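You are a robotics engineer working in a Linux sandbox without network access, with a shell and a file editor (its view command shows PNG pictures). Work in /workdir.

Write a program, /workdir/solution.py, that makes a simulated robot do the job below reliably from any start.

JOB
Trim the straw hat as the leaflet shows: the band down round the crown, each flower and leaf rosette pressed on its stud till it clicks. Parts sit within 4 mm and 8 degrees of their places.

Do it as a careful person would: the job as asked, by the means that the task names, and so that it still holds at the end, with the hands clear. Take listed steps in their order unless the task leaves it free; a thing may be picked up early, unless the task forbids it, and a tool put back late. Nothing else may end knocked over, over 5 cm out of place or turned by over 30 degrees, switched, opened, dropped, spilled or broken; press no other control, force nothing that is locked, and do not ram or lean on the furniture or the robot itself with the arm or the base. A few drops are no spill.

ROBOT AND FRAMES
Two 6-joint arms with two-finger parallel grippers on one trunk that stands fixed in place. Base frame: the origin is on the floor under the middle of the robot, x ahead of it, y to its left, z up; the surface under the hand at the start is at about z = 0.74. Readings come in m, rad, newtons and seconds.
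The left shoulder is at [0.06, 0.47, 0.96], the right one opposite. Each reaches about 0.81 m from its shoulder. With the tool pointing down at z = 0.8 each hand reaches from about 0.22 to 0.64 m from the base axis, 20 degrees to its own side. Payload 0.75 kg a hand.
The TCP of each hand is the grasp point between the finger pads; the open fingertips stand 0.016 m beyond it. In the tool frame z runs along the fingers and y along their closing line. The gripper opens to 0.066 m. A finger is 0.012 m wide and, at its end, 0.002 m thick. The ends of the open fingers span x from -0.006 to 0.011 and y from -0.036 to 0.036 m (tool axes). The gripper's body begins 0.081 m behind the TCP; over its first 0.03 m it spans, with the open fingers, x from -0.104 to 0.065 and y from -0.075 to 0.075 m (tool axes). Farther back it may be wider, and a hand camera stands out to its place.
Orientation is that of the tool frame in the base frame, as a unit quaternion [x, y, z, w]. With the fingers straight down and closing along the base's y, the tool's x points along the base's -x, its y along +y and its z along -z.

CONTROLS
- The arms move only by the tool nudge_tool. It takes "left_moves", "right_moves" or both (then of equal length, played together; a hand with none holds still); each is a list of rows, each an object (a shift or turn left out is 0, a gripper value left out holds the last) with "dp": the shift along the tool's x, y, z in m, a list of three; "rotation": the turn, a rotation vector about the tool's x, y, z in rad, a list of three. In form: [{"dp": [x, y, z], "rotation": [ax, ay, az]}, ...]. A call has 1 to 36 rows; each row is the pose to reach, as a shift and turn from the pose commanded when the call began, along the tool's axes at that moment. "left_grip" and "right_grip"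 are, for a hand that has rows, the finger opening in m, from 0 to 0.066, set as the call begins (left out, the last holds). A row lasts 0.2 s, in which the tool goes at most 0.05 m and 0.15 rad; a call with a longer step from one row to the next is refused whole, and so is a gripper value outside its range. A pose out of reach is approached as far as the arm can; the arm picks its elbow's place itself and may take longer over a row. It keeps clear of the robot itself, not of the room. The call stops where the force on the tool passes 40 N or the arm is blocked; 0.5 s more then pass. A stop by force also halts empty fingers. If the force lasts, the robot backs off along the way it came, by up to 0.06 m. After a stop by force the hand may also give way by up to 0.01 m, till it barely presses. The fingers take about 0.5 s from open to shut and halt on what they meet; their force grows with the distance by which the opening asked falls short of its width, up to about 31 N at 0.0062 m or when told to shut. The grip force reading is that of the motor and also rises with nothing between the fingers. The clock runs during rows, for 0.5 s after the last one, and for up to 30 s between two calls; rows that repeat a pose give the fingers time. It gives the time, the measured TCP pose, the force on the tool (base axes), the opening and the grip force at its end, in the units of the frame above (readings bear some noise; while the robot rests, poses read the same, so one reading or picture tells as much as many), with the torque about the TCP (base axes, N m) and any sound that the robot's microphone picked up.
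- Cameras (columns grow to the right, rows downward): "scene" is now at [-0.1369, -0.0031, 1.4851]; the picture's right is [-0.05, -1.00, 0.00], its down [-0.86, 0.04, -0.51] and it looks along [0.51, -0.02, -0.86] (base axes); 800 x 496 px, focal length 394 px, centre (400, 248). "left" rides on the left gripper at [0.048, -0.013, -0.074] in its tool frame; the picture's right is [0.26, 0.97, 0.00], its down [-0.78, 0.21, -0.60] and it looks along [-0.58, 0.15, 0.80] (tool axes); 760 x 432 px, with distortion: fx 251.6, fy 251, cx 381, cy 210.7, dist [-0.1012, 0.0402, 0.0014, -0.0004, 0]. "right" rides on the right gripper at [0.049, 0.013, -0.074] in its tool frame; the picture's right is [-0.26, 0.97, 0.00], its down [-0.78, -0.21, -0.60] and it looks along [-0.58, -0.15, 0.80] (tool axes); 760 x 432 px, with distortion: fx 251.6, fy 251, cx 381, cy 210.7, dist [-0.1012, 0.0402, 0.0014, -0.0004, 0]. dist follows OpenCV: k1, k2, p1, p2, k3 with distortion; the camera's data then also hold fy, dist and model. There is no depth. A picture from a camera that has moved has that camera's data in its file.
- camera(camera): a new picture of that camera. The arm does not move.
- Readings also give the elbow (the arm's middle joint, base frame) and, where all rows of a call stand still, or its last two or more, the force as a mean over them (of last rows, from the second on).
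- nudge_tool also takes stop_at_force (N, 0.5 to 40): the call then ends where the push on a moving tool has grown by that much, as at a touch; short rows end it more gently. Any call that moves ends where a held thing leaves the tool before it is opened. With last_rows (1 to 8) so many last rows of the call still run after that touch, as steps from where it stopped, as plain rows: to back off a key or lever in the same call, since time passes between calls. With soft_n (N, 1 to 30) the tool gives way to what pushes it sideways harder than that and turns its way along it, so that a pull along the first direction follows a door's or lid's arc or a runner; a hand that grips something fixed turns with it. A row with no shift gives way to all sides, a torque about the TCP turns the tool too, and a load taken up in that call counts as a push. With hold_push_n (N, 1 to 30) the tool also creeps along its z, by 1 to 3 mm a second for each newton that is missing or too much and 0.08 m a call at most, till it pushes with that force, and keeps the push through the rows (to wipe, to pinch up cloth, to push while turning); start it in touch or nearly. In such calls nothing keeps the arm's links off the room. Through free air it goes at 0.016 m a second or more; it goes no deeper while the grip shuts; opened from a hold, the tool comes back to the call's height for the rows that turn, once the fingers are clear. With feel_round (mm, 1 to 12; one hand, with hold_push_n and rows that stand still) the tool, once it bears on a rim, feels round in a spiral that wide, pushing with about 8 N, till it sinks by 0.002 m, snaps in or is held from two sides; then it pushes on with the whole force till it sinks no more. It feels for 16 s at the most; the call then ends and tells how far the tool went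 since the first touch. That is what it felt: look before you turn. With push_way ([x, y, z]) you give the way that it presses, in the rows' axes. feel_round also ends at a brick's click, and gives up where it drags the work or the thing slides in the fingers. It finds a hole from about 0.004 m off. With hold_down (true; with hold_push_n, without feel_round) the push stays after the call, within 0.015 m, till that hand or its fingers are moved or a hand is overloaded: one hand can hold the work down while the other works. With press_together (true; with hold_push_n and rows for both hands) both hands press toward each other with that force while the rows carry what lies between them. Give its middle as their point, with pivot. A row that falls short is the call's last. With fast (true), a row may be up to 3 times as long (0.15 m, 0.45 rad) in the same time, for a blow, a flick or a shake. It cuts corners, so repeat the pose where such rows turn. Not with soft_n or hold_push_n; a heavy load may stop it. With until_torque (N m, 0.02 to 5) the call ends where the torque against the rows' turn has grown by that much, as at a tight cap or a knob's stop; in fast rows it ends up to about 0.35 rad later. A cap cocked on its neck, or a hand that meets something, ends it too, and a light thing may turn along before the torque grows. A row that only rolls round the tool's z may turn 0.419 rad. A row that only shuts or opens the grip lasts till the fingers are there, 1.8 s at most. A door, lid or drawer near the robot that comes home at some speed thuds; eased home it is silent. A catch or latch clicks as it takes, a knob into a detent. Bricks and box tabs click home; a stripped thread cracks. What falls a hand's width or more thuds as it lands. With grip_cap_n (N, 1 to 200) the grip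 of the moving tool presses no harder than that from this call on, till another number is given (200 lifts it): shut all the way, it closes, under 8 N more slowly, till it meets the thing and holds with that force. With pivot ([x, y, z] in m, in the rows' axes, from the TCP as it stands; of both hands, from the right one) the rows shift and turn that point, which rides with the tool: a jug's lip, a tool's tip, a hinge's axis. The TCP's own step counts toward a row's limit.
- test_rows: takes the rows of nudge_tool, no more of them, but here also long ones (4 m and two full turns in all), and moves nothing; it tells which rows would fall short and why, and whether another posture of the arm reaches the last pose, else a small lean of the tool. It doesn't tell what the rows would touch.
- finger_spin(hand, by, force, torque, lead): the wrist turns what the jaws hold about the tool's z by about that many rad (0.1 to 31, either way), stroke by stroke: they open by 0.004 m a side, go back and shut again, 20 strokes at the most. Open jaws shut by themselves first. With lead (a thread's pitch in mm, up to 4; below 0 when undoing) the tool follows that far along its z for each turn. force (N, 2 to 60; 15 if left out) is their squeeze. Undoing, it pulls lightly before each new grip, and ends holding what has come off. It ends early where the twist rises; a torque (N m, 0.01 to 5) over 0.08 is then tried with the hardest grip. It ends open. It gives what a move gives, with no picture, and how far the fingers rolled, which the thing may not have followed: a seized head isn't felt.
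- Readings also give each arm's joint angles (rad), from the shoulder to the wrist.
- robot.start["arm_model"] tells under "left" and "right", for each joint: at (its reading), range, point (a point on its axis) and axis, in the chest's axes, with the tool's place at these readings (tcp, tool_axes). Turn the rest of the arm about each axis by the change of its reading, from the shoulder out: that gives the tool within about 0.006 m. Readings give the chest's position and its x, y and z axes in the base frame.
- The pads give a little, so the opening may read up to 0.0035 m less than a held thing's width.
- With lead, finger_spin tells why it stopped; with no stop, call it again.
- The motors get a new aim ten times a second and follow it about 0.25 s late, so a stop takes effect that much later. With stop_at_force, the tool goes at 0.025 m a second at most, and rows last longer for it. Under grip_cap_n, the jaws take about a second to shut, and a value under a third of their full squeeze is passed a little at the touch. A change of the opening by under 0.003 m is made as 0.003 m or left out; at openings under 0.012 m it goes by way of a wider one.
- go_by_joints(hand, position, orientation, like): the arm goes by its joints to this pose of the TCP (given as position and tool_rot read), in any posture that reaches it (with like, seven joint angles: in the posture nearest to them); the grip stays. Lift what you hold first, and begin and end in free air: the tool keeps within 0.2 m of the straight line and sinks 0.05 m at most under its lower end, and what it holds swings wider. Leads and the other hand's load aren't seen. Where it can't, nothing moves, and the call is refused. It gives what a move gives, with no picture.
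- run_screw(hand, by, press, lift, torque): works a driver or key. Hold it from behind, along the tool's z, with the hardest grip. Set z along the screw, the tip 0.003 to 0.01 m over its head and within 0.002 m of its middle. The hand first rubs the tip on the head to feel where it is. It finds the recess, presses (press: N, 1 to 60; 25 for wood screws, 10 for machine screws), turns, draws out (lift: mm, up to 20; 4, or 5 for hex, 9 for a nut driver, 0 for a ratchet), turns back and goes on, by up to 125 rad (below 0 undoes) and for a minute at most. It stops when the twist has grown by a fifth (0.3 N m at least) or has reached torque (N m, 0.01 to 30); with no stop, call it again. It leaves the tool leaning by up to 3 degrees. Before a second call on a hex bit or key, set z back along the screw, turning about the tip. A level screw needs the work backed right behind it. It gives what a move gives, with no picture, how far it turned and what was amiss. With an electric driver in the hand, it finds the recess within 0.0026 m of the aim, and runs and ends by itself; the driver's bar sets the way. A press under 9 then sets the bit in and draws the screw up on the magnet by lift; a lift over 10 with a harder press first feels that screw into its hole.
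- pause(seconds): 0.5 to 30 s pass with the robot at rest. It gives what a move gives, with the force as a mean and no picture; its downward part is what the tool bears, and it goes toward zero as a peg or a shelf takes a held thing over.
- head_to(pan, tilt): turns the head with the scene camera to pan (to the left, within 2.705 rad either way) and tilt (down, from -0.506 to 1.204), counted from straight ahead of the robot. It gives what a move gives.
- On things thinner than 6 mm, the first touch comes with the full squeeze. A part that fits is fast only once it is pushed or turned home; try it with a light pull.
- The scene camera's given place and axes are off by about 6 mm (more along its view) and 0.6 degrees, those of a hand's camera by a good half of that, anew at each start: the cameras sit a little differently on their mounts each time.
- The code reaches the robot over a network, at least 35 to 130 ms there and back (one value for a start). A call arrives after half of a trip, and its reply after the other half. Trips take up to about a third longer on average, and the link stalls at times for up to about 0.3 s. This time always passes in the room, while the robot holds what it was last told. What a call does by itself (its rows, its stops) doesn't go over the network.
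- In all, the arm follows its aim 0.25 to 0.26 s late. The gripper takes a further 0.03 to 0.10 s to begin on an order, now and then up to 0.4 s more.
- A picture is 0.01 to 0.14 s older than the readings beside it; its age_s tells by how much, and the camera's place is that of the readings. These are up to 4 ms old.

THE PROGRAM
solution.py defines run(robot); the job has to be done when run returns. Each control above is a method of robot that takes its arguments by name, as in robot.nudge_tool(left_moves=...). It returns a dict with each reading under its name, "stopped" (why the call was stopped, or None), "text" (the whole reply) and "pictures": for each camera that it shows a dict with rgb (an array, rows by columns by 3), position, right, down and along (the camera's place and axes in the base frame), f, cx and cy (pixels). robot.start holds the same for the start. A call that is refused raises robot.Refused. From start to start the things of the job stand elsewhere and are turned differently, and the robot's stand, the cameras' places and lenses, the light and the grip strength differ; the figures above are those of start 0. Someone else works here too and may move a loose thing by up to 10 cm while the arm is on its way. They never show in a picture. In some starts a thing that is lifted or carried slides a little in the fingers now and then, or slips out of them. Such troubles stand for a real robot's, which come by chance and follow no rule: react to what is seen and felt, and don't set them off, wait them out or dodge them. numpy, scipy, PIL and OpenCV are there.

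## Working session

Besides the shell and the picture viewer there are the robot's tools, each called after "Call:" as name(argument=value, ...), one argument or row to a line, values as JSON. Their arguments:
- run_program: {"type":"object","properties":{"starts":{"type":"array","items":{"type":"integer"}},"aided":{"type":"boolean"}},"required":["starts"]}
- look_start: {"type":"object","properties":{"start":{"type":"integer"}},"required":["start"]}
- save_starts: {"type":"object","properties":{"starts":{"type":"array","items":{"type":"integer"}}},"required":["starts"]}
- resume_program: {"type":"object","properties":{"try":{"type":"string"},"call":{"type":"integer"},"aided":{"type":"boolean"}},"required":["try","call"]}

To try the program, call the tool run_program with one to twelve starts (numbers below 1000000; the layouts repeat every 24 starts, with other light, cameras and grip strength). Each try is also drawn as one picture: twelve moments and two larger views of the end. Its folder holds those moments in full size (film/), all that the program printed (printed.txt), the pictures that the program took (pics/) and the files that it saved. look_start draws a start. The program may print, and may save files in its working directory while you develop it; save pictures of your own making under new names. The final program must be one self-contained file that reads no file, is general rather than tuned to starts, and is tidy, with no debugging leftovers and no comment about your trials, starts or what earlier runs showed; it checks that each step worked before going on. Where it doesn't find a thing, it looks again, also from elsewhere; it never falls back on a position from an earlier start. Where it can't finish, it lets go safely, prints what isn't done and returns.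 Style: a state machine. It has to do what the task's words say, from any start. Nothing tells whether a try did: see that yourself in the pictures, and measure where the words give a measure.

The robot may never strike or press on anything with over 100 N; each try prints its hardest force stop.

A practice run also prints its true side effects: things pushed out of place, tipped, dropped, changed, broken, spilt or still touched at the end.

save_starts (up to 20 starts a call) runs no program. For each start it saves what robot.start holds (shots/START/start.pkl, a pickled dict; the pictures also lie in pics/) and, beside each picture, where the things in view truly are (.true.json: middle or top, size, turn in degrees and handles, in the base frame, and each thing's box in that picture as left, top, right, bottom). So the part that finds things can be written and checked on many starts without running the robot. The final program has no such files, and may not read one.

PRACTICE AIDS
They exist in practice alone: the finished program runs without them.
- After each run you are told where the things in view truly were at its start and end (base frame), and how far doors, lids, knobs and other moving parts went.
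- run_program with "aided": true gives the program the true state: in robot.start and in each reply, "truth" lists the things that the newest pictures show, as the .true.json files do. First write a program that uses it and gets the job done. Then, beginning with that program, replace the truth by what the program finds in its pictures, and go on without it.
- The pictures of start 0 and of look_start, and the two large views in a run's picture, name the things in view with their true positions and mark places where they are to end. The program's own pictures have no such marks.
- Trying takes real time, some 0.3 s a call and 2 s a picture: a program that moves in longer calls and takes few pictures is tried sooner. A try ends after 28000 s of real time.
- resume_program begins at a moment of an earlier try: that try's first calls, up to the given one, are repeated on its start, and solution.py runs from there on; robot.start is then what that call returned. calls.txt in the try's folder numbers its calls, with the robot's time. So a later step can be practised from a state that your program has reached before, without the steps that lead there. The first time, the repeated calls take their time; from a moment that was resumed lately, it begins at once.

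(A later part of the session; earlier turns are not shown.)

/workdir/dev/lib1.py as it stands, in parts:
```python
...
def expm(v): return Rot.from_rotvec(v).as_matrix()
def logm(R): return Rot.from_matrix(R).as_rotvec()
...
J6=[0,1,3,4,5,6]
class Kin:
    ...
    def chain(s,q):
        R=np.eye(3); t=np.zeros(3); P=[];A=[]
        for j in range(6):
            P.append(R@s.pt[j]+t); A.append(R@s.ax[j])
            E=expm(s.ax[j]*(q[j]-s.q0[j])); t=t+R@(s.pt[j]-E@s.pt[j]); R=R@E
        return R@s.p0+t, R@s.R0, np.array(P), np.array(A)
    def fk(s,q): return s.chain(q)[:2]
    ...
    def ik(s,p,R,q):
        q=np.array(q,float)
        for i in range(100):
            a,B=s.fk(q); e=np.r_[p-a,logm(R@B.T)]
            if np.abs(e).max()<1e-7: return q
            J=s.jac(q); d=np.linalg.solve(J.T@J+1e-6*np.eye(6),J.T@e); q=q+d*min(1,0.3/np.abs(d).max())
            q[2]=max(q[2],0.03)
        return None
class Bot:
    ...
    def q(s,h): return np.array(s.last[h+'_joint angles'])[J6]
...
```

```bash
cd /workdir; cat > dev/kinid.py <<'EOF'
import sys; sys.path.insert(0,'/workdir/dev')
from geo import *
from lib1 import expm, logm, Kin, J6
ALL=pickle.load(open('/tmp/all2.pkl','rb'))
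rows={}
for v in ALL:
    if len(v['S'])<1: continue
    K=Kin(v['start'],v['h']); h=v['h']; st=v['st']
    Rt=expm(v['x'][:3])@v['R']; tt=v['t']+v['x'][3:]; Q=Rt@v['Rc'].T; p=tt-Q@v['tc']
    qr=np.array(st[h+'_joint angles'])[J6]
    qa=K.ik(np.array(st[h+'_position']),v['Q'],qr); qt=K.ik(p,Q,qr); qc=K.ik(*st['cmd'][h],qr)
    if qt is None or qa is None: continue
    rows.setdefault((v['run'],h),[]).append(dict(qr=qr,qa=qa,qt=qt,qc=qc,p=p,Q=Q,K=K,v=v))
pickle.dump(rows,open('/tmp/rows.pkl','wb'))
for key in list(rows)[:2]:
    print(key)
    for r in rows[key]: print(r['qa'].round(2),'true-read',np.degrees(r['qt']-r['qa']).round(2),'read-cmd',np.degrees(r['qa']-r['qc']).round(2),((r['qa']-r['qr'])*1000).round(0), ((r['p']-r['v']['q'])*1000).round(0))
EOF
python3 dev/kinid.py
```

```text
('006_start8', 'right')
[1.1  0.8  0.94 0.02 1.43 1.32] true-read [ 1.79  0.5  -1.07 -3.1  -1.04  7.05] read-cmd [ 0.26  0.06  1.1  -0.06 -0.08  0.22] [ 1.  2. -5.  1.  4.  0.] [-3.  9.  1.]
[1.08 0.71 1.2  0.04 1.16 1.18] true-read [ 1.86  0.29 -0.69 -3.19 -1.2   7.01] read-cmd [ 0.05  1.94  0.16 -0.02  0.21  0.26] [ 0. -2.  4.  0. -4. -1.] [-4. 10.  1.]
[ 1.16  0.82  1.04 -0.15  1.39  1.72] true-read [ 1.83  0.58 -1.3  -2.98 -0.73  6.87] read-cmd [-0.04  0.33  0.98  0.15 -0.33 -0.26] [ 1. -1.  0. -1. -0.  1.] [-3. 11.  2.]
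[1.09 0.74 1.3  0.08 1.1  1.51] true-read [ 1.87  0.43 -0.98 -3.02 -0.94  6.83] read-cmd [ 0.06  1.91  0.12 -0.3   0.19  0.34] [-1. -1.  1.  3. -3.  1.] [-4. 10.  1.]
[ 1.09  0.73  1.3  -0.    1.14  1.46] true-read [ 1.81  0.37 -0.91 -2.85 -0.96  6.71] read-cmd [-0.17  1.79  0.72  0.28 -0.36  0.23] [ 1.  1. -1. -0.  0.  0.] [-3. 10.  1.]
[1.07 0.7  1.29 0.02 1.22 1.05] true-read [ 1.88  0.19 -0.49 -3.07 -1.38  6.95] read-cmd [ 0.29  2.16  0.76 -0.11 -0.22  0.45] [ 0.  1. -0.  1.  1.  0.] [-3.  9.  0.]
[1.06 0.7  1.2  0.03 1.38 1.16] true-read [ 1.89  0.3  -0.68 -3.05 -1.17  6.98] read-cmd [ 0.33  0.38  1.   -0.11 -0.33  0.05] [ 0.  1. -2.  1.  2. -0.] [-2.  9. -0.]
[1.02 0.64 1.33 0.1  1.25 0.79] true-read [ 1.92  0.14 -0.3  -3.04 -1.57  7.03] read-cmd [ 0.05  2.   -0.03 -0.12  0.21  0.05] [-0.  1.  0.  1.  1. -1.] [-2.  9. -1.]
[1.02 0.59 1.47 0.1  1.11 0.81] true-read [ 1.97  0.2  -0.45 -3.02 -1.32  6.89] read-cmd [-0.18  1.92  0.07  0.05  0.1  -0.59] [-1. -0.  2.  2. -3.  1.] [-3.  9. -1.]
[1.03 0.64 1.4  0.04 1.23 1.  ] true-read [ 1.98  0.23 -0.52 -2.99 -1.3   7.02] read-cmd [-0.3   0.71  0.56  0.3  -0.04 -0.31] [ 0.  1. -2. -1.  1. -0.] [-2.  9. -1.]
[ 1.03  0.49  1.7  -0.03  0.78  0.62] true-read [ 2.12  0.24 -0.53 -3.31 -1.21  7.31] read-cmd [ 0.15  1.91 -0.13 -0.04  0.33  0.26] [ 0.  0.  0.  1. -2.  0.] [-5. 11.  1.]
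[ 1.06  0.42  1.83 -0.23  0.63  0.7 ] true-read [ 2.1   0.21 -0.54 -3.26 -1.07  7.32] read-cmd [-0.24  1.68  0.03  0.59  0.06 -0.59] [ 1.  2. -1. -4. -1.  3.] [-6. 14.  3.]
[ 1.03  0.48  1.57 -0.02  1.23  0.5 ] true-read [ 2.11  0.17 -0.4  -2.99 -1.36  7.2 ] read-cmd [-0.12  0.36  0.63  0.04 -0.12 -0.21] [-0.  2. -3.  2.  4. -0.] [-2. 10. -0.]
[ 0.99  0.32  1.81 -0.03  0.8   0.45] true-read [ 2.24  0.15 -0.25 -3.57 -1.49  7.68] read-cmd [0.05 1.81 0.09 0.02 0.27 0.17] [ 1.  0.  1.  1. -1. -1.] [-4. 11.  2.]
[0.97 0.35 1.79 0.02 1.02 0.02] true-read [ 2.09  0.03 -0.09 -2.95 -1.61  7.09] read-cmd [ 0.22  0.55  0.6  -0.16 -0.09  0.14] [ 0.  1. -1.  0.  2.  1.] [-2.  9. -0.]
[0.94 0.2  1.98 0.05 0.83 0.14] true-read [ 2.37  0.04 -0.07 -3.32 -1.64  7.55] read-cmd [ 0.21  1.26  0.04 -0.16  0.43 -0.12] [-0.  2. -0.  1.  0. -0.] [-2. 10.  1.]
[ 1.03  0.36  2.02 -0.65  0.47  1.04] true-read [ 2.34  0.31 -0.55 -3.42 -0.85  7.68] read-cmd [-0.36  0.09  0.52  1.15  0.13 -1.09] [ 1. -2.  1. -5.  0.  1.] [-9. 17.  3.]
[ 0.95  0.35  1.85 -0.22  0.73  0.16] true-read [ 2.18  0.07 -0.23 -3.35 -1.24  7.4 ] read-cmd [ 0.    1.43  0.73  0.23  0.04 -0.44] [-1.  1. -1.  2.  2. -2.] [-4. 12.  3.]
[ 0.79  0.36  1.91  0.16  0.84 -0.01] true-read [ 2.34 -0.09  0.28 -3.23 -1.92  7.3 ] read-cmd [ 0.04  0.29  0.37 -0.2  -0.64 -0.15] [-1.  0. -2.  1.  3. -0.] [-3.  8. -1.]
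[ 0.83  0.36  1.78  0.04  0.85 -0.  ] true-read [ 2.08 -0.03  0.01 -3.22 -1.49  7.27] read-cmd [-0.23  0.17  1.35  0.06 -0.46 -0.35] [ 1.  0.  1. -2. -0.  1.] [-3.  9.  1.]
[ 0.61  0.16  2.08  0.56  0.7  -1.03] true-read [ 2.43 -0.43  0.7  -3.2  -2.29  7.21] read-cmd [ 0.17  1.28  0.27 -0.24 -0.37  0.12] [-1.  1. -1.  0.  2.  1.] [-5.  6. -2.]
[ 0.83  0.38  1.77 -0.13  0.95 -0.28] true-read [ 2.03 -0.04  0.13 -3.07 -1.53  7.15] read-cmd [-0.24  0.14  0.97  0.21 -0.31 -0.22] [ 2.  1. -1. -4.  4.  3.] [-2. 10.  1.]
[ 0.79  0.43  1.71 -0.08  1.02 -0.54] true-read [ 2.06 -0.14  0.39 -3.06 -1.73  7.16] read-cmd [ 0.03  0.38  0.81 -0.01 -0.33  0.06] [ 1.  0. -0.  1.  2.  1.] [-1.  9.  0.]
[ 0.71  0.34  1.83  0.07  0.79 -0.54] true-read [ 2.2  -0.27  0.58 -3.53 -1.86  7.45] read-cmd [ 0.12  1.93 -0.59 -0.58  0.76  0.39] [-1.  1. -1.  1.  0.  0.] [-3.  8.  0.]
[ 0.59  0.31  1.91  0.26  0.74 -1.16] true-read [ 2.24 -0.39  0.89 -3.29 -2.2   7.29] read-cmd [ 0.24  1.43 -0.05 -0.29 -0.05  0.67] [-0. -0. -0. -0.  1.  1.] [-4.  7. -1.]
[ 0.61  0.36  1.89  0.65  0.58 -1.26] true-read [ 2.14 -0.21  0.5  -3.17 -2.09  6.83] read-cmd [-0.04 -0.01  1.17 -0.5   0.18  0.25] [ 1. -0.  2.  3. -3.  0.] [-7.  7. -2.]
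[ 0.58  0.45  1.66  0.36  0.94 -1.14] true-read [ 1.91 -0.48  0.99 -2.99 -2.2   6.82] read-cmd [ 0.31  0.31  1.13  0.1  -0.71 -0.04] [ 1.  0. -0. -3.  1.  1.] [-4.  5. -3.]
[ 0.6   0.61  1.46 -0.    1.22 -1.15] true-read [ 1.83 -0.53  1.17 -2.97 -2.    7.12] read-cmd [-0.1   0.12  0.98  0.14 -0.24  0.23] [ 2.  1. -0. -3.  1.  3.] [-2.  6. -2.]
[ 0.37  0.57  1.58  0.47  1.08 -1.92] true-read [ 1.78 -0.62  1.54 -2.92 -2.43  6.33] read-cmd [ 0.04  1.22  0.2  -0.43 -0.22  0.3 ] [-0.  1.  1.  2.  0. -1.] [-5.  3. -6.]
[ 0.67  0.55  1.5   0.08  0.95 -1.37] true-read [ 1.74 -0.23  0.59 -3.01 -1.68  6.84] read-cmd [ 0.11  1.23  0.93  0.43 -0.21 -0.51] [ 3. -2.  2. -7. -3.  4.] [-3.  7. -1.]
[ 0.53  0.69  1.29 -0.05  1.27 -1.54] true-read [ 1.78 -0.79  1.64 -3.22 -2.16  7.11] read-cmd [ 0.11  0.58  0.79  0.03 -0.25  0.27] [ 1.  4. -6. -2.  5.  1.] [-1.  6. -1.]
[ 0.48  0.71  1.23  0.33  1.27 -1.46] true-read [ 1.83 -0.88  1.76 -3.31 -2.49  6.68] read-cmd [ 0.08  0.91  0.26 -0.3   0.24 -0.28] [-1. -1.  2.  3. -3.  1.] [-4.  3. -4.]
[ 0.46  0.91  0.84  0.29  1.62 -1.79] true-read [ 1.58 -1.57  3.32 -3.09 -3.23  6.44] read-cmd [0.15 0.86 0.28 0.13 0.12 0.15] [ 1.  2. -3. -2.  2. -1.] [-4.  3. -5.]
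[ 0.54  0.73  1.31  0.16  0.98 -1.43] true-read [ 1.76 -0.57  1.26 -3.31 -2.06  6.8 ] read-cmd [ 0.    1.9   0.39  0.33  0.03 -0.31] [ 0. -1.  2. -2. -4.  2.] [-3.  7. -2.]
('006_start8', 'left')
[ 1.17  1.    0.76 -0.07  1.3   1.63] true-read [-1.1   1.1  -2.34  0.82  4.33 -4.8 ] read-cmd [ 0.08  0.63  0.76 -0.04 -0.12 -0.28] [ 0. -1.  3. -2. -3.  1.] [ 4. 11. -1.]
[1.12 0.94 0.87 0.07 1.25 1.44] true-read [-1.05  1.02 -2.    0.67  4.2  -4.59] read-cmd [-0.02  2.28  0.21 -0.4  -0.1   0.38] [-1.  1. -0.  1.  3. -1.] [ 4. 11. -0.]
[1.12 0.99 0.78 0.03 1.36 1.13] true-read [-1.04  1.09 -2.23  0.64  4.28 -4.62] read-cmd [-0.08  0.76  0.3   0.19  0.11  0.34] [-1.  1. -1. -2.  2.  1.] [ 4. 11.  0.]
[1.14 0.96 0.88 0.05 1.32 1.51] true-read [-1.09  0.91 -1.93  0.7   4.27 -4.66] read-cmd [-0.09  2.52 -0.19 -0.3   0.1  -0.06] [-1.  1. -1. -1.  2. -1.] [ 4. 10.  1.]
[1.12 0.81 1.09 0.04 1.15 1.36] true-read [-1.16  0.85 -1.67  0.79  4.05 -4.71] read-cmd [ 0.04  2.62 -0.78 -0.23  0.85  0.22] [ 2. -2.  2. -2. -1. -3.] [ 4. 10. -0.]
[1.11 0.76 1.07 0.03 1.25 0.89] true-read [-1.13  0.96 -1.79  0.63  4.03 -4.71] read-cmd [ 0.01  2.16  0.97  0.17 -0.37 -0.13] [ 1. -1.  1. -3. -1. -0.] [ 4. 10. -1.]
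[1.09 0.73 1.15 0.11 1.2  1.25] true-read [-1.18  0.9  -1.69  0.67  4.1  -4.78] read-cmd [ 0.3   2.22 -0.07 -0.46  0.25  0.01] [ 1. -1. -1. -1.  1.  1.] [ 4. 10.  0.]
[1.09 0.74 1.11 0.05 1.28 0.68] true-read [-1.15  0.96 -1.8   0.62  4.09 -4.72] read-cmd [-0.15  0.07  1.06  0.03 -0.28  0.1 ] [ 0.  0.  0. -3. -1. -1.] [ 5. 10.  0.]
[ 1.14  0.75  1.13 -0.13  1.27  0.79] true-read [-1.28  0.72 -1.48  0.82  3.64 -4.91] read-cmd [ 0.06  0.29  0.02  0.17  0.16 -0.23] [ 1. -0.  1. -5.  1.  2.] [ 6. 11.  1.]
[1.09 0.61 1.34 0.04 1.11 0.68] true-read [-1.3   0.82 -1.45  0.79  3.79 -5.02] read-cmd [ 0.29  2.23 -0.27 -0.58  0.38  0.33] [-1. -0.  1.  1.  1. -1.] [ 6. 10. -0.]
[ 1.09  0.63  1.44 -0.04  0.91  0.79] true-read [-1.38  0.93 -1.8   1.3   4.06 -5.5 ] read-cmd [ 0.39  0.47  0.17 -0.05 -0.08  0.21] [ 3. -1.  5. -5. -4.  8.] [ 5. 10. -1.]
[ 1.09  0.5   1.57 -0.09  0.82  0.5 ] true-read [-1.48  0.72 -1.27  1.5   3.51 -5.61] read-cmd [-0.08  2.23 -0.3  -0.09  0.54  0.15] [-1.  1.  1. -2.  2.  0.] [ 7. 10. -3.]
[ 1.09  0.65  1.25 -0.12  1.28  0.59] true-read [-1.33  0.81 -1.56  0.65  3.62 -5.03] read-cmd [ 0.06  0.29  1.16  0.04 -0.49  0.11] [ 1.  0. -1. -4.  3.  1.] [ 6. 10.  1.]
[ 1.09  0.54  1.58 -0.18  0.85  0.74] true-read [-1.46  0.78 -1.54  1.33  3.68 -5.53] read-cmd [ 0.1   1.82  0.32  0.36  0.11 -0.3 ] [ 0. -1.  2. -2. -2.  2.] [ 7. 10. -2.]
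[ 1.02  0.49  1.74 -0.01  0.63  0.31] true-read [-1.46  0.97 -1.73  1.76  4.04 -6.02] read-cmd [ 0.19  1.9  -0.1  -0.63  0.49  0.86] [-1. -1.  2. -1. -2. -0.] [ 6.  9. -3.]
[ 1.09  0.42  1.85 -0.24  0.7   0.27] true-read [-1.77  0.81 -1.28  1.63  3.16 -6.  ] read-cmd [ 0.2   1.72 -0.09 -0.09 -0.03  0.56] [ 2. -1.  1. -6.  0.  3.] [ 9. 10. -3.]
[0.98 0.64 1.39 0.02 1.19 0.14] true-read [-1.24  1.14 -2.08  0.53  4.14 -4.81] read-cmd [ 0.2  -0.03  1.38 -0.26 -0.47  0.06] [-0.  1. -1.  0.  2.  0.] [6. 9. 1.]
[ 0.97  0.35  1.92 -0.04  0.44 -0.01] true-read [-1.66  1.08 -1.82  3.09  4.04 -7.38] read-cmd [ 0.13  1.46  0.06  0.03  0.7  -0.05] [ 1.  0.  2. -3. -4.  3.] [ 7.  8. -5.]
[ 0.88  0.25  1.96  0.25  0.53 -0.39] true-read [-1.65  1.26 -1.91  2.1   4.37 -6.39] read-cmd [-0.14  1.62  0.04 -0.2  -0.24  0.08] [-0.  1.  0.  1.  1. -0.] [ 5.  6. -4.]
[ 0.94  0.43  1.75 -0.08  0.87 -0.13] true-read [-1.54  1.27 -2.15  1.09  4.08 -5.45] read-cmd [ 0.01 -0.11  1.39 -0.02 -0.59  0.04] [ 1.  0.  2. -3.  0.  3.] [ 6.  9. -1.]
[ 0.82  0.43  1.74  0.15  0.96 -0.65] true-read [-1.38  1.54 -2.54  0.68  4.73 -4.91] read-cmd [ 0.23  1.06  1.33 -0.47 -0.94  0.29] [-1.  0.  0.  1. -1. -0.] [ 5.  7. -0.]
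[ 0.79  0.21  1.99  0.16  0.62 -0.36] true-read [-1.61  1.52 -2.37  1.62  4.62 -6.04] read-cmd [ 0.29  1.56  0.06 -0.02  0.14 -0.24] [-0. -1.  2. -3. -4.  4.] [ 5.  6. -4.]
[ 0.77  0.34  1.81  0.23  0.74 -0.73] true-read [-1.37  1.63 -2.59  1.12  4.75 -5.17] read-cmd [ 0.15  0.13  0.81 -0.16 -0.19  0.2 ] [ 0. -1.  1. -0. -2. -1.] [ 4.  5. -3.]
[ 0.85  0.45  1.58 -0.16  1.1  -0.21] true-read [-1.34  1.4  -2.43  0.74  4.03 -5.05] read-cmd [ 0.04  0.32  0.82 -0.09 -0.17  0.17] [ 2.  1. -1. -4.  1.  3.] [6. 8. 0.]
[ 0.8   0.52  1.55 -0.07  1.07 -0.51] true-read [-1.2   1.62 -2.8   0.66  4.51 -4.84] read-cmd [ 0.14  0.45  0.54 -0.17  0.38  0.49] [-1. -2.  2.  0. -3.  1.] [ 6.  7. -0.]
[ 0.75  0.61  1.46 -0.02  1.12 -0.65] true-read [-1.09  1.86 -3.22  0.54  4.72 -4.6 ] read-cmd [ 0.04  0.3   1.03 -0.04 -0.49  0.17] [-0.  0. -2. -1.  4. -0.] [5. 7. 1.]
[ 0.73  0.53  1.54 -0.13  1.09 -0.98] true-read [-1.19  1.88 -3.14  0.75  4.61 -4.86] read-cmd [ 0.2   1.74  0.36 -0.12 -0.13  0.51] [ 1. -0.  2. -2. -3.  1.] [ 5.  6. -0.]
[ 0.5   0.47  1.69  0.41  0.87 -1.3 ] true-read [-0.9   2.01 -3.34  0.13  5.14 -3.83] read-cmd [ 0.15  1.92  0.02 -0.27  0.06  0.18] [-1. -0.  4.  3. -3. -3.] [ 3.  2. -2.]
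[ 0.65  0.67  1.25  0.25  1.24 -0.97] true-read [-0.91  2.18 -3.88  0.35  5.34 -4.08] read-cmd [ 0.13 -0.07  1.79  0.16 -0.81 -0.04] [ 1. -0. -1. -2.  1.  4.] [ 3.  5. -0.]
[ 0.66  0.73  1.17  0.2   1.26 -1.09] true-read [-0.86  2.38 -4.32  0.35  5.67 -3.82] read-cmd [-0.29 -0.24  2.06  0.1  -0.89 -0.14] [-0. -2.  3. -1. -4. -2.] [3. 5. 0.]
[ 0.67  0.73  1.1  -0.    1.33 -1.26] true-read [-0.9   2.44 -4.45  0.53  5.56 -4.22] read-cmd [-0.19  1.08  0.88  0.09 -0.16  0.16] [ 1. -1.  2. -4. -3.  0.] [ 4.  6. -0.]
[ 0.64  0.82  0.93  0.37  1.4  -1.71] true-read [-0.89  2.93 -5.27  0.5   6.13 -3.46] read-cmd [ 0.15 -0.15  2.1  -0.3  -1.14 -0.02] [-1. -1.  2.  2. -4. -3.] [ 3.  6. -1.]
[ 0.58  0.98  0.75  0.12  1.52 -1.32] true-read [-0.73  3.96 -7.47  0.4   7.14 -3.65] read-cmd [ 0.25  0.36  0.88 -0.06 -0.52  0.22] [ 1. -3.  5. -1. -4. -0.] [3. 5. 0.]
[ 0.64  0.87  0.98 -0.07  1.23 -1.67] true-read [-0.79  3.02 -5.61  0.59  6.2  -4.27] read-cmd [-0.01  2.23  0.18  0.14  0.31  0.03] [-0. -3.  8. -0. -7. -3.] [ 4.  5. -2.]
```

```bash
cd /workdir; cat > dev/kinid2.py <<'EOF'
import sys; sys.path.insert(0,'/workdir/dev')
from geo import *
from lib1 import expm, logm, Kin, J6, Rz
rows=pickle.load(open('/tmp/rows.pkl','rb'))
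def design(r,mode):
    K=r['K']; q=r['qa']; p,R,P,A=K.chain(q); J=np.vstack([np.cross(A,p-P).T,A.T]); v=r['v']
    cols={}
    for j in range(6): cols[f'o{j+1}']=J[:,j]*np.pi/180
    z=np.array([0,0,1.]); cols['hyaw']=np.r_[np.cross(z,p-np.r_[v['c'],0]),z]*np.pi/180
    if 'g' in mode:
        ms=[(0.8,(P[1]+P[2])/2,2),(0.6,(P[2]+P[4])/2,3),(0.9,P[4]+0.09*R[:,2]-0.015*R[:,0],6)]
        for j in range(1,5):
            tau=sum(m*9.81*np.cross(c-P[j],-z)@A[j] for m,c,n in ms if j<n)
            cols[f'k{j+1}']=J[:,j]*tau*np.pi/180
    if 't' in mode:
        for i in range(3): cols['t'+'xyz'[i]]=np.r_[R[:,i],0,0,0]*0.001
    if 'b' in mode:
        for i in range(3): cols['b'+'xyz'[i]]=np.r_[np.eye(3)[i],0,0,0]*0.001
    if 'r' in mode:
        for i in range(2): cols['r'+'xyz'[i]]=np.r_[0,0,0,R[:,i]]*np.pi/180
    if 's' in mode:
        for j in range(6): cols[f's{j+1}']=J[:,j]*q[j]*np.pi/180
    if 'd' in mode:
        for j in (0,5): cols[f'd{j+1}']=J[:,j]*np.clip((r['qc'][j]-q[j])/0.003,-1,1)*np.pi/180
    return cols
for mode in ['','t','g','gt','gtb','gtr','gtrb','gtrbs','gtrbd']:
  print('mode',mode)
  for key,rs in rows.items():
    rs=[r for r in rs if r['qc'] is not None]
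    Y=np.array([np.r_[r['p']-r['K'].fk(r['qa'])[0],logm(r['Q']@r['K'].fk(r['qa'])[1].T)] for r in rs])
    names=list(design(rs[0],mode)); D=np.array([np.array(list(design(r,mode).values())).T for r in rs])
    w=np.array([1/0.0004]*3+[1/0.002]*3)
    A=(D*w[:,None]).reshape(-1,len(names)); b=(Y*w).ravel()
    x=np.linalg.solve(A.T@A+np.eye(len(names))/25,A.T@b); E=Y-D@x
    print(key[0][9:],key[1][0],(E[:,:3].std(0)*1000).round(2),np.degrees(E[:,3:].std(0)).round(2),' '.join(f'{n}={a:.1f}' for n,a in zip(names,x)))
EOF
python3 dev/kinid2.py
```

```text
mode 
8 r [0.34 0.69 0.73] [0.15 0.12 0.13] o1=1.8 o2=-0.1 o3=0.1 o4=-3.0 o5=-1.7 o6=5.6 hyaw=-1.2
8 l [1.01 0.81 0.87] [0.2  0.15 0.17] o1=-1.0 o2=1.1 o3=-2.0 o4=0.8 o5=4.1 o6=-3.6 hyaw=-1.1
13 r [0.81 0.44 0.64] [0.12 0.14 0.09] o1=-0.1 o2=0.6 o3=-1.0 o4=-0.5 o5=1.8 o6=1.5 hyaw=0.3
13 l [0.41 0.53 0.31] [0.13 0.12 0.09] o1=-1.3 o2=-0.2 o3=0.2 o4=3.7 o5=0.7 o6=-0.3 hyaw=-0.2
17 r [0.81 0.66 0.31] [0.13 0.13 0.1 ] o1=1.0 o2=-0.1 o3=0.6 o4=-1.7 o5=-1.7 o6=-0.1 hyaw=-0.4
17 l [0.57 0.87 1.14] [0.42 0.59 0.25] o1=0.7 o2=0.0 o3=0.2 o4=-1.7 o5=-0.6 o6=0.3 hyaw=0.6
mode t
8 r [0.43 0.57 0.74] [0.13 0.1  0.11] o1=1.7 o2=-0.2 o3=0.0 o4=-3.0 o5=-1.5 o6=5.9 hyaw=-0.8 tx=0.5 ty=1.2 tz=1.2
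8 l [0.82 0.77 0.93] [0.15 0.14 0.15] o1=-1.0 o2=1.0 o3=-1.7 o4=0.8 o5=3.9 o6=-2.8 hyaw=-1.9 tx=-1.0 ty=-2.4 tz=-0.6
13 r [0.53 0.4  0.71] [0.08 0.13 0.09] o1=-0.1 o2=0.5 o3=-0.8 o4=-0.5 o5=1.7 o6=1.9 hyaw=0.7 tx=-0.8 ty=1.3 tz=0.5
13 l [0.34 0.51 0.35] [0.13 0.12 0.08] o1=-1.3 o2=-0.2 o3=0.2 o4=3.7 o5=0.8 o6=-0.4 hyaw=-0.2 tx=0.4 ty=0.2 tz=0.4
17 r [0.67 0.65 0.4 ] [0.12 0.12 0.08] o1=1.0 o2=-0.2 o3=0.4 o4=-1.7 o5=-1.4 o6=-0.1 hyaw=-0.4 tx=0.8 ty=-0.0 tz=1.4
17 l [0.62 0.86 1.1 ] [0.42 0.58 0.25] o1=0.7 o2=-0.0 o3=0.2 o4=-1.7 o5=-0.5 o6=0.1 hyaw=0.8 tx=0.2 ty=0.9 tz=0.5
mode g
8 r [0.33 0.5  0.69] [0.09 0.17 0.11] o1=1.8 o2=0.1 o3=-0.1 o4=-3.0 o5=-1.6 o6=5.6 hyaw=-1.2 k2=-0.0 k3=0.1 k4=0.7 k5=-0.5
8 l [0.83 0.6  0.65] [0.26 0.12 0.17] o1=-1.0 o2=1.4 o3=-0.3 o4=0.8 o5=4.1 o6=-3.5 hyaw=-1.1 k2=-0.0 k3=-0.6 k4=-0.2 k5=0.2
13 r [0.67 0.36 0.48] [0.17 0.1  0.09] o1=-0.1 o2=1.0 o3=-0.4 o4=-0.5 o5=1.8 o6=1.5 hyaw=0.3 k2=-0.0 k3=-0.2 k4=-0.6 k5=-0.4
13 l [0.27 0.39 0.28] [0.12 0.11 0.08] o1=-1.3 o2=-0.2 o3=-0.5 o4=3.7 o5=0.7 o6=-0.3 hyaw=-0.3 k2=-0.0 k3=0.2 k4=0.6 k5=-0.1
17 r [0.57 0.45 0.42] [0.17 0.12 0.09] o1=1.0 o2=0.0 o3=-0.7 o4=-1.7 o5=-1.6 o6=-0.1 hyaw=-0.4 k2=-0.0 k3=0.4 k4=0.3 k5=-0.6
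17 l [0.55 0.83 1.09] [0.43 0.59 0.25] o1=0.7 o2=0.5 o3=-1.0 o4=-1.7 o5=-0.5 o6=0.3 hyaw=0.6 k2=-0.1 k3=0.4 k4=0.0 k5=-0.5
mode gt
8 r [0.37 0.42 0.72] [0.08 0.13 0.11] o1=1.7 o2=-0.3 o3=0.1 o4=-3.0 o5=-1.5 o6=6.0 hyaw=-0.8 k2=0.0 k3=-0.0 k4=0.7 k5=-0.4 tx=0.3 ty=1.2 tz=1.4
8 l [0.66 0.67 0.66] [0.17 0.13 0.15] o1=-1.0 o2=1.6 o3=-0.5 o4=0.8 o5=3.8 o6=-2.9 hyaw=-1.7 k2=-0.1 k3=-0.4 k4=0.1 k5=0.1 tx=-1.1 ty=-1.8 tz=-1.4
13 r [0.45 0.36 0.58] [0.11 0.12 0.09] o1=-0.1 o2=0.8 o3=-0.2 o4=-0.5 o5=1.7 o6=1.9 hyaw=0.7 k2=-0.0 k3=-0.2 k4=-0.3 k5=-0.1 tx=-0.7 ty=1.2 tz=0.0
13 l [0.27 0.37 0.26] [0.12 0.11 0.08] o1=-1.3 o2=-0.5 o3=-0.3 o4=3.7 o5=0.8 o6=-0.3 hyaw=-0.2 k2=0.0 k3=0.2 k4=0.8 k5=0.0 tx=0.0 ty=0.1 tz=1.0
17 r [0.45 0.49 0.4 ] [0.14 0.13 0.08] o1=1.0 o2=-0.3 o3=-0.6 o4=-1.7 o5=-1.4 o6=-0.2 hyaw=-0.4 k2=0.0 k3=0.3 k4=0.1 k5=-0.4 tx=0.8 ty=-0.1 tz=1.5
17 l [0.56 0.83 1.05] [0.43 0.58 0.25] o1=0.7 o2=0.5 o3=-1.0 o4=-1.7 o5=-0.5 o6=0.1 hyaw=0.9 k2=-0.1 k3=0.4 k4=0.1 k5=-0.6 tx=0.1 ty=1.1 tz=0.2
mode gtb
8 r [0.37 0.34 0.74] [0.08 0.12 0.11] o1=1.7 o2=0.0 o3=0.0 o4=-3.0 o5=-1.4 o6=6.0 hyaw=-0.7 k2=-0.0 k3=-0.1 k4=0.6 k5=-0.3 tx=-0.1 ty=1.3 tz=0.8 bx=-1.2 by=-1.1 bz=-0.5
8 l [0.51 0.37 0.59] [0.13 0.13 0.16] o1=-0.9 o2=0.6 o3=-0.5 o4=0.8 o5=3.6 o6=-3.0 hyaw=-1.6 k2=-0.0 k3=-0.1 k4=0.4 k5=-0.3 tx=-0.3 ty=-1.4 tz=-0.2 bx=2.6 by=-3.3 bz=0.1
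13 r [0.26 0.25 0.47] [0.08 0.11 0.1 ] o1=-0.1 o2=-0.3 o3=0.2 o4=-0.5 o5=1.8 o6=1.7 hyaw=0.6 k2=0.0 k3=-0.1 k4=-0.1 k5=-0.5 tx=-0.1 ty=0.9 tz=-0.3 bx=2.2 by=2.6 bz=-2.6
13 l [0.21 0.15 0.22] [0.09 0.08 0.08] o1=-1.3 o2=0.5 o3=-0.4 o4=3.7 o5=0.7 o6=-0.3 hyaw=-0.2 k2=-0.0 k3=0.0 k4=0.6 k5=0.3 tx=-0.5 ty=-0.1 tz=1.0 bx=-1.4 by=2.3 bz=2.6
17 r [0.18 0.23 0.29] [0.12 0.12 0.07] o1=1.0 o2=0.1 o3=-0.4 o4=-1.7 o5=-1.1 o6=-0.0 hyaw=-0.3 k2=0.0 k3=-0.0 k4=-0.1 k5=0.0 tx=-0.2 ty=-0.0 tz=0.1 bx=-2.6 by=-2.5 bz=-1.6
17 l [0.57 0.81 1.07] [0.42 0.58 0.25] o1=0.7 o2=0.8 o3=-1.0 o4=-1.7 o5=-0.5 o6=0.1 hyaw=0.9 k2=-0.1 k3=0.3 k4=0.1 k5=-0.5 tx=-0.1 ty=1.1 tz=0.3 bx=-0.6 by=0.5 bz=0.7
mode gtr
8 r [0.31 0.35 0.68] [0.07 0.12 0.11] o1=1.8 o2=-0.2 o3=-0.1 o4=-3.1 o5=-1.4 o6=5.8 hyaw=-1.1 k2=0.0 k3=0.0 k4=0.8 k5=-0.2 tx=0.2 ty=0.6 tz=1.2 rx=-0.2 ry=-0.1
8 l [0.57 0.63 0.62] [0.16 0.14 0.12] o1=-0.9 o2=1.6 o3=-0.8 o4=0.6 o5=3.8 o6=-3.0 hyaw=-1.5 k2=-0.1 k3=-0.3 k4=-0.2 k5=0.2 tx=-0.9 ty=-1.3 tz=-1.5 rx=0.2 ry=0.1
13 r [0.41 0.37 0.53] [0.1  0.1  0.09] o1=-0.1 o2=0.9 o3=-0.4 o4=-0.5 o5=1.8 o6=1.7 hyaw=0.5 k2=-0.1 k3=-0.2 k4=-0.1 k5=0.1 tx=-0.8 ty=0.7 tz=-0.2 rx=-0.1 ry=-0.1
13 l [0.28 0.39 0.27] [0.09 0.09 0.07] o1=-1.3 o2=-0.5 o3=-0.5 o4=3.7 o5=0.7 o6=-0.4 hyaw=-0.1 k2=0.0 k3=0.2 k4=0.4 k5=-0.0 tx=0.2 ty=0.2 tz=0.9 rx=0.1 ry=0.1
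17 r [0.42 0.42 0.38] [0.09 0.1  0.07] o1=1.0 o2=-0.3 o3=-0.5 o4=-1.6 o5=-1.4 o6=0.0 hyaw=-0.2 k2=0.0 k3=0.3 k4=0.6 k5=-0.3 tx=0.5 ty=0.6 tz=1.5 rx=0.2 ry=-0.1
17 l [0.57 0.87 1.04] [0.4  0.57 0.26] o1=0.8 o2=0.5 o3=-1.1 o4=-1.8 o5=-0.5 o6=-0.1 hyaw=1.1 k2=-0.1 k3=0.4 k4=0.2 k5=-0.5 tx=0.1 ty=1.8 tz=0.3 rx=0.2 ry=-0.0
mode gtrb
8 r [0.31 0.29 0.69] [0.07 0.11 0.1 ] o1=1.7 o2=0.1 o3=-0.2 o4=-3.1 o5=-1.4 o6=5.8 hyaw=-1.0 k2=-0.0 k3=-0.0 k4=0.7 k5=-0.1 tx=-0.0 ty=0.7 tz=1.0 bx=-1.0 by=-0.8 bz=0.2 rx=-0.2 ry=-0.1
8 l [0.4  0.27 0.56] [0.08 0.11 0.13] o1=-0.9 o2=0.4 o3=-0.8 o4=0.7 o5=3.6 o6=-3.2 hyaw=-1.3 k2=-0.0 k3=0.0 k4=0.4 k5=-0.1 tx=-0.1 ty=-0.7 tz=-0.2 bx=2.9 by=-3.6 bz=-0.6 rx=0.3 ry=-0.0
13 r [0.22 0.22 0.42] [0.07 0.07 0.09] o1=-0.1 o2=-0.0 o3=-0.1 o4=-0.5 o5=1.7 o6=1.5 hyaw=0.4 k2=0.0 k3=-0.0 k4=0.3 k5=-0.2 tx=-0.1 ty=0.4 tz=0.4 bx=2.4 by=2.8 bz=-0.7 rx=-0.1 ry=-0.2
13 l [0.18 0.12 0.22] [0.06 0.07 0.06] o1=-1.3 o2=0.2 o3=-0.5 o4=3.6 o5=0.9 o6=-0.4 hyaw=-0.2 k2=-0.0 k3=0.0 k4=-0.1 k5=0.1 tx=-0.1 ty=0.1 tz=-0.1 bx=-1.5 by=2.3 bz=-0.3 rx=0.1 ry=0.2
17 r [0.17 0.22 0.28] [0.07 0.06 0.06] o1=1.0 o2=0.2 o3=-0.4 o4=-1.6 o5=-1.1 o6=0.1 hyaw=-0.1 k2=0.0 k3=-0.0 k4=0.1 k5=-0.1 tx=-0.3 ty=0.7 tz=0.4 bx=-2.6 by=-2.5 bz=-0.9 rx=0.2 ry=-0.0
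17 l [0.57 0.86 1.06] [0.4  0.57 0.26] o1=0.7 o2=0.8 o3=-1.1 o4=-1.8 o5=-0.5 o6=-0.1 hyaw=1.1 k2=-0.1 k3=0.3 k4=0.1 k5=-0.4 tx=-0.1 ty=1.9 tz=0.5 bx=-0.7 by=0.6 bz=1.1 rx=0.2 ry=-0.0
mode gtrbs
8 r [0.34 0.27 0.63] [0.07 0.11 0.09] o1=1.8 o2=0.8 o3=1.1 o4=-3.1 o5=-1.3 o6=5.8 hyaw=-1.0 k2=-0.2 k3=-0.2 k4=0.8 k5=0.1 tx=0.4 ty=0.9 tz=0.4 bx=-0.4 by=-0.1 bz=-0.8 rx=-0.2 ry=-0.1 s1=-0.1 s2=0.4 s3=-0.4 s4=-0.0 s5=-0.1 s6=-0.1
8 l [0.42 0.27 0.5 ] [0.09 0.1  0.09] o1=-1.2 o2=-0.3 o3=2.5 o4=0.6 o5=3.8 o6=-3.2 hyaw=-1.3 k2=0.0 k3=-0.4 k4=0.2 k5=0.5 tx=-0.1 ty=-0.7 tz=-0.5 bx=4.3 by=-5.6 bz=-4.1 rx=0.3 ry=0.0 s1=0.3 s2=-0.3 s3=-0.7 s4=-0.1 s5=-0.2 s6=-0.0
13 r [0.23 0.22 0.36] [0.07 0.06 0.06] o1=-0.1 o2=0.6 o3=0.1 o4=-0.5 o5=1.8 o6=1.5 hyaw=0.4 k2=-0.1 k3=0.0 k4=0.5 k5=-0.1 tx=0.1 ty=0.4 tz=0.2 bx=2.5 by=2.9 bz=-1.0 rx=-0.1 ry=-0.2 s1=-0.1 s2=0.4 s3=-0.2 s4=-0.0 s5=-0.1 s6=-0.1
13 l [0.18 0.12 0.22] [0.05 0.07 0.05] o1=-1.3 o2=0.1 o3=-0.3 o4=3.6 o5=1.1 o6=-0.3 hyaw=-0.2 k2=-0.0 k3=0.0 k4=-0.6 k5=-0.0 tx=0.0 ty=0.1 tz=-0.1 bx=-1.3 by=2.1 bz=-1.3 rx=0.1 ry=0.2 s1=0.0 s2=0.0 s3=-0.1 s4=-0.3 s5=-0.1 s6=-0.0
17 r [0.17 0.21 0.26] [0.07 0.06 0.05] o1=1.0 o2=0.5 o3=-0.1 o4=-1.6 o5=-1.1 o6=0.1 hyaw=-0.1 k2=-0.1 k3=-0.1 k4=0.3 k5=0.1 tx=-0.3 ty=0.7 tz=0.5 bx=-2.3 by=-2.2 bz=-1.4 rx=0.2 ry=-0.0 s1=0.0 s2=0.4 s3=-0.1 s4=0.0 s5=0.0 s6=-0.0
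17 l [0.63 0.83 0.95] [0.37 0.56 0.26] o1=1.3 o2=-2.0 o3=1.7 o4=-1.7 o5=-0.7 o6=-0.0 hyaw=1.0 k2=0.6 k3=-0.7 k4=1.4 k5=0.5 tx=0.4 ty=1.5 tz=-1.7 bx=-1.9 by=2.0 bz=0.1 rx=0.2 ry=-0.1 s1=-0.7 s2=-2.8 s3=-0.1 s4=0.6 s5=0.4 s6=-0.4
mode gtrbd
8 r [0.32 0.28 0.69] [0.07 0.11 0.1 ] o1=1.7 o2=0.1 o3=-0.1 o4=-3.1 o5=-1.4 o6=5.8 hyaw=-1.0 k2=-0.0 k3=-0.0 k4=0.7 k5=-0.1 tx=-0.0 ty=0.7 tz=1.0 bx=-1.0 by=-0.7 bz=0.2 rx=-0.2 ry=-0.1 d1=0.0 d6=-0.0
8 l [0.4  0.28 0.56] [0.08 0.1  0.12] o1=-0.9 o2=0.4 o3=-0.8 o4=0.7 o5=3.6 o6=-3.2 hyaw=-1.3 k2=-0.0 k3=0.0 k4=0.4 k5=-0.1 tx=-0.1 ty=-0.7 tz=-0.2 bx=2.9 by=-3.6 bz=-0.5 rx=0.3 ry=-0.0 d1=-0.0 d6=-0.0
13 r [0.22 0.22 0.42] [0.07 0.07 0.09] o1=-0.1 o2=-0.0 o3=-0.1 o4=-0.5 o5=1.7 o6=1.5 hyaw=0.4 k2=-0.0 k3=-0.0 k4=0.3 k5=-0.2 tx=-0.1 ty=0.4 tz=0.4 bx=2.3 by=2.8 bz=-0.7 rx=-0.1 ry=-0.2 d1=0.0 d6=-0.0
13 l [0.18 0.13 0.22] [0.06 0.07 0.06] o1=-1.3 o2=0.2 o3=-0.5 o4=3.6 o5=0.9 o6=-0.4 hyaw=-0.2 k2=-0.0 k3=0.0 k4=-0.1 k5=0.1 tx=-0.1 ty=0.1 tz=-0.1 bx=-1.5 by=2.3 bz=-0.2 rx=0.1 ry=0.2 d1=-0.0 d6=0.0
17 r [0.17 0.22 0.28] [0.07 0.06 0.06] o1=1.0 o2=0.2 o3=-0.4 o4=-1.6 o5=-1.1 o6=0.1 hyaw=-0.1 k2=0.0 k3=-0.0 k4=0.1 k5=-0.0 tx=-0.3 ty=0.7 tz=0.4 bx=-2.6 by=-2.5 bz=-1.0 rx=0.2 ry=-0.0 d1=0.0 d6=-0.0
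17 l [0.57 0.85 1.06] [0.4  0.57 0.26] o1=0.7 o2=0.8 o3=-1.1 o4=-1.8 o5=-0.5 o6=-0.1 hyaw=1.2 k2=-0.1 k3=0.3 k4=0.1 k5=-0.4 tx=-0.1 ty=1.9 tz=0.5 bx=-0.7 by=0.6 bz=1.0 rx=0.2 ry=-0.0 d1=-0.0 d6=0.0
```

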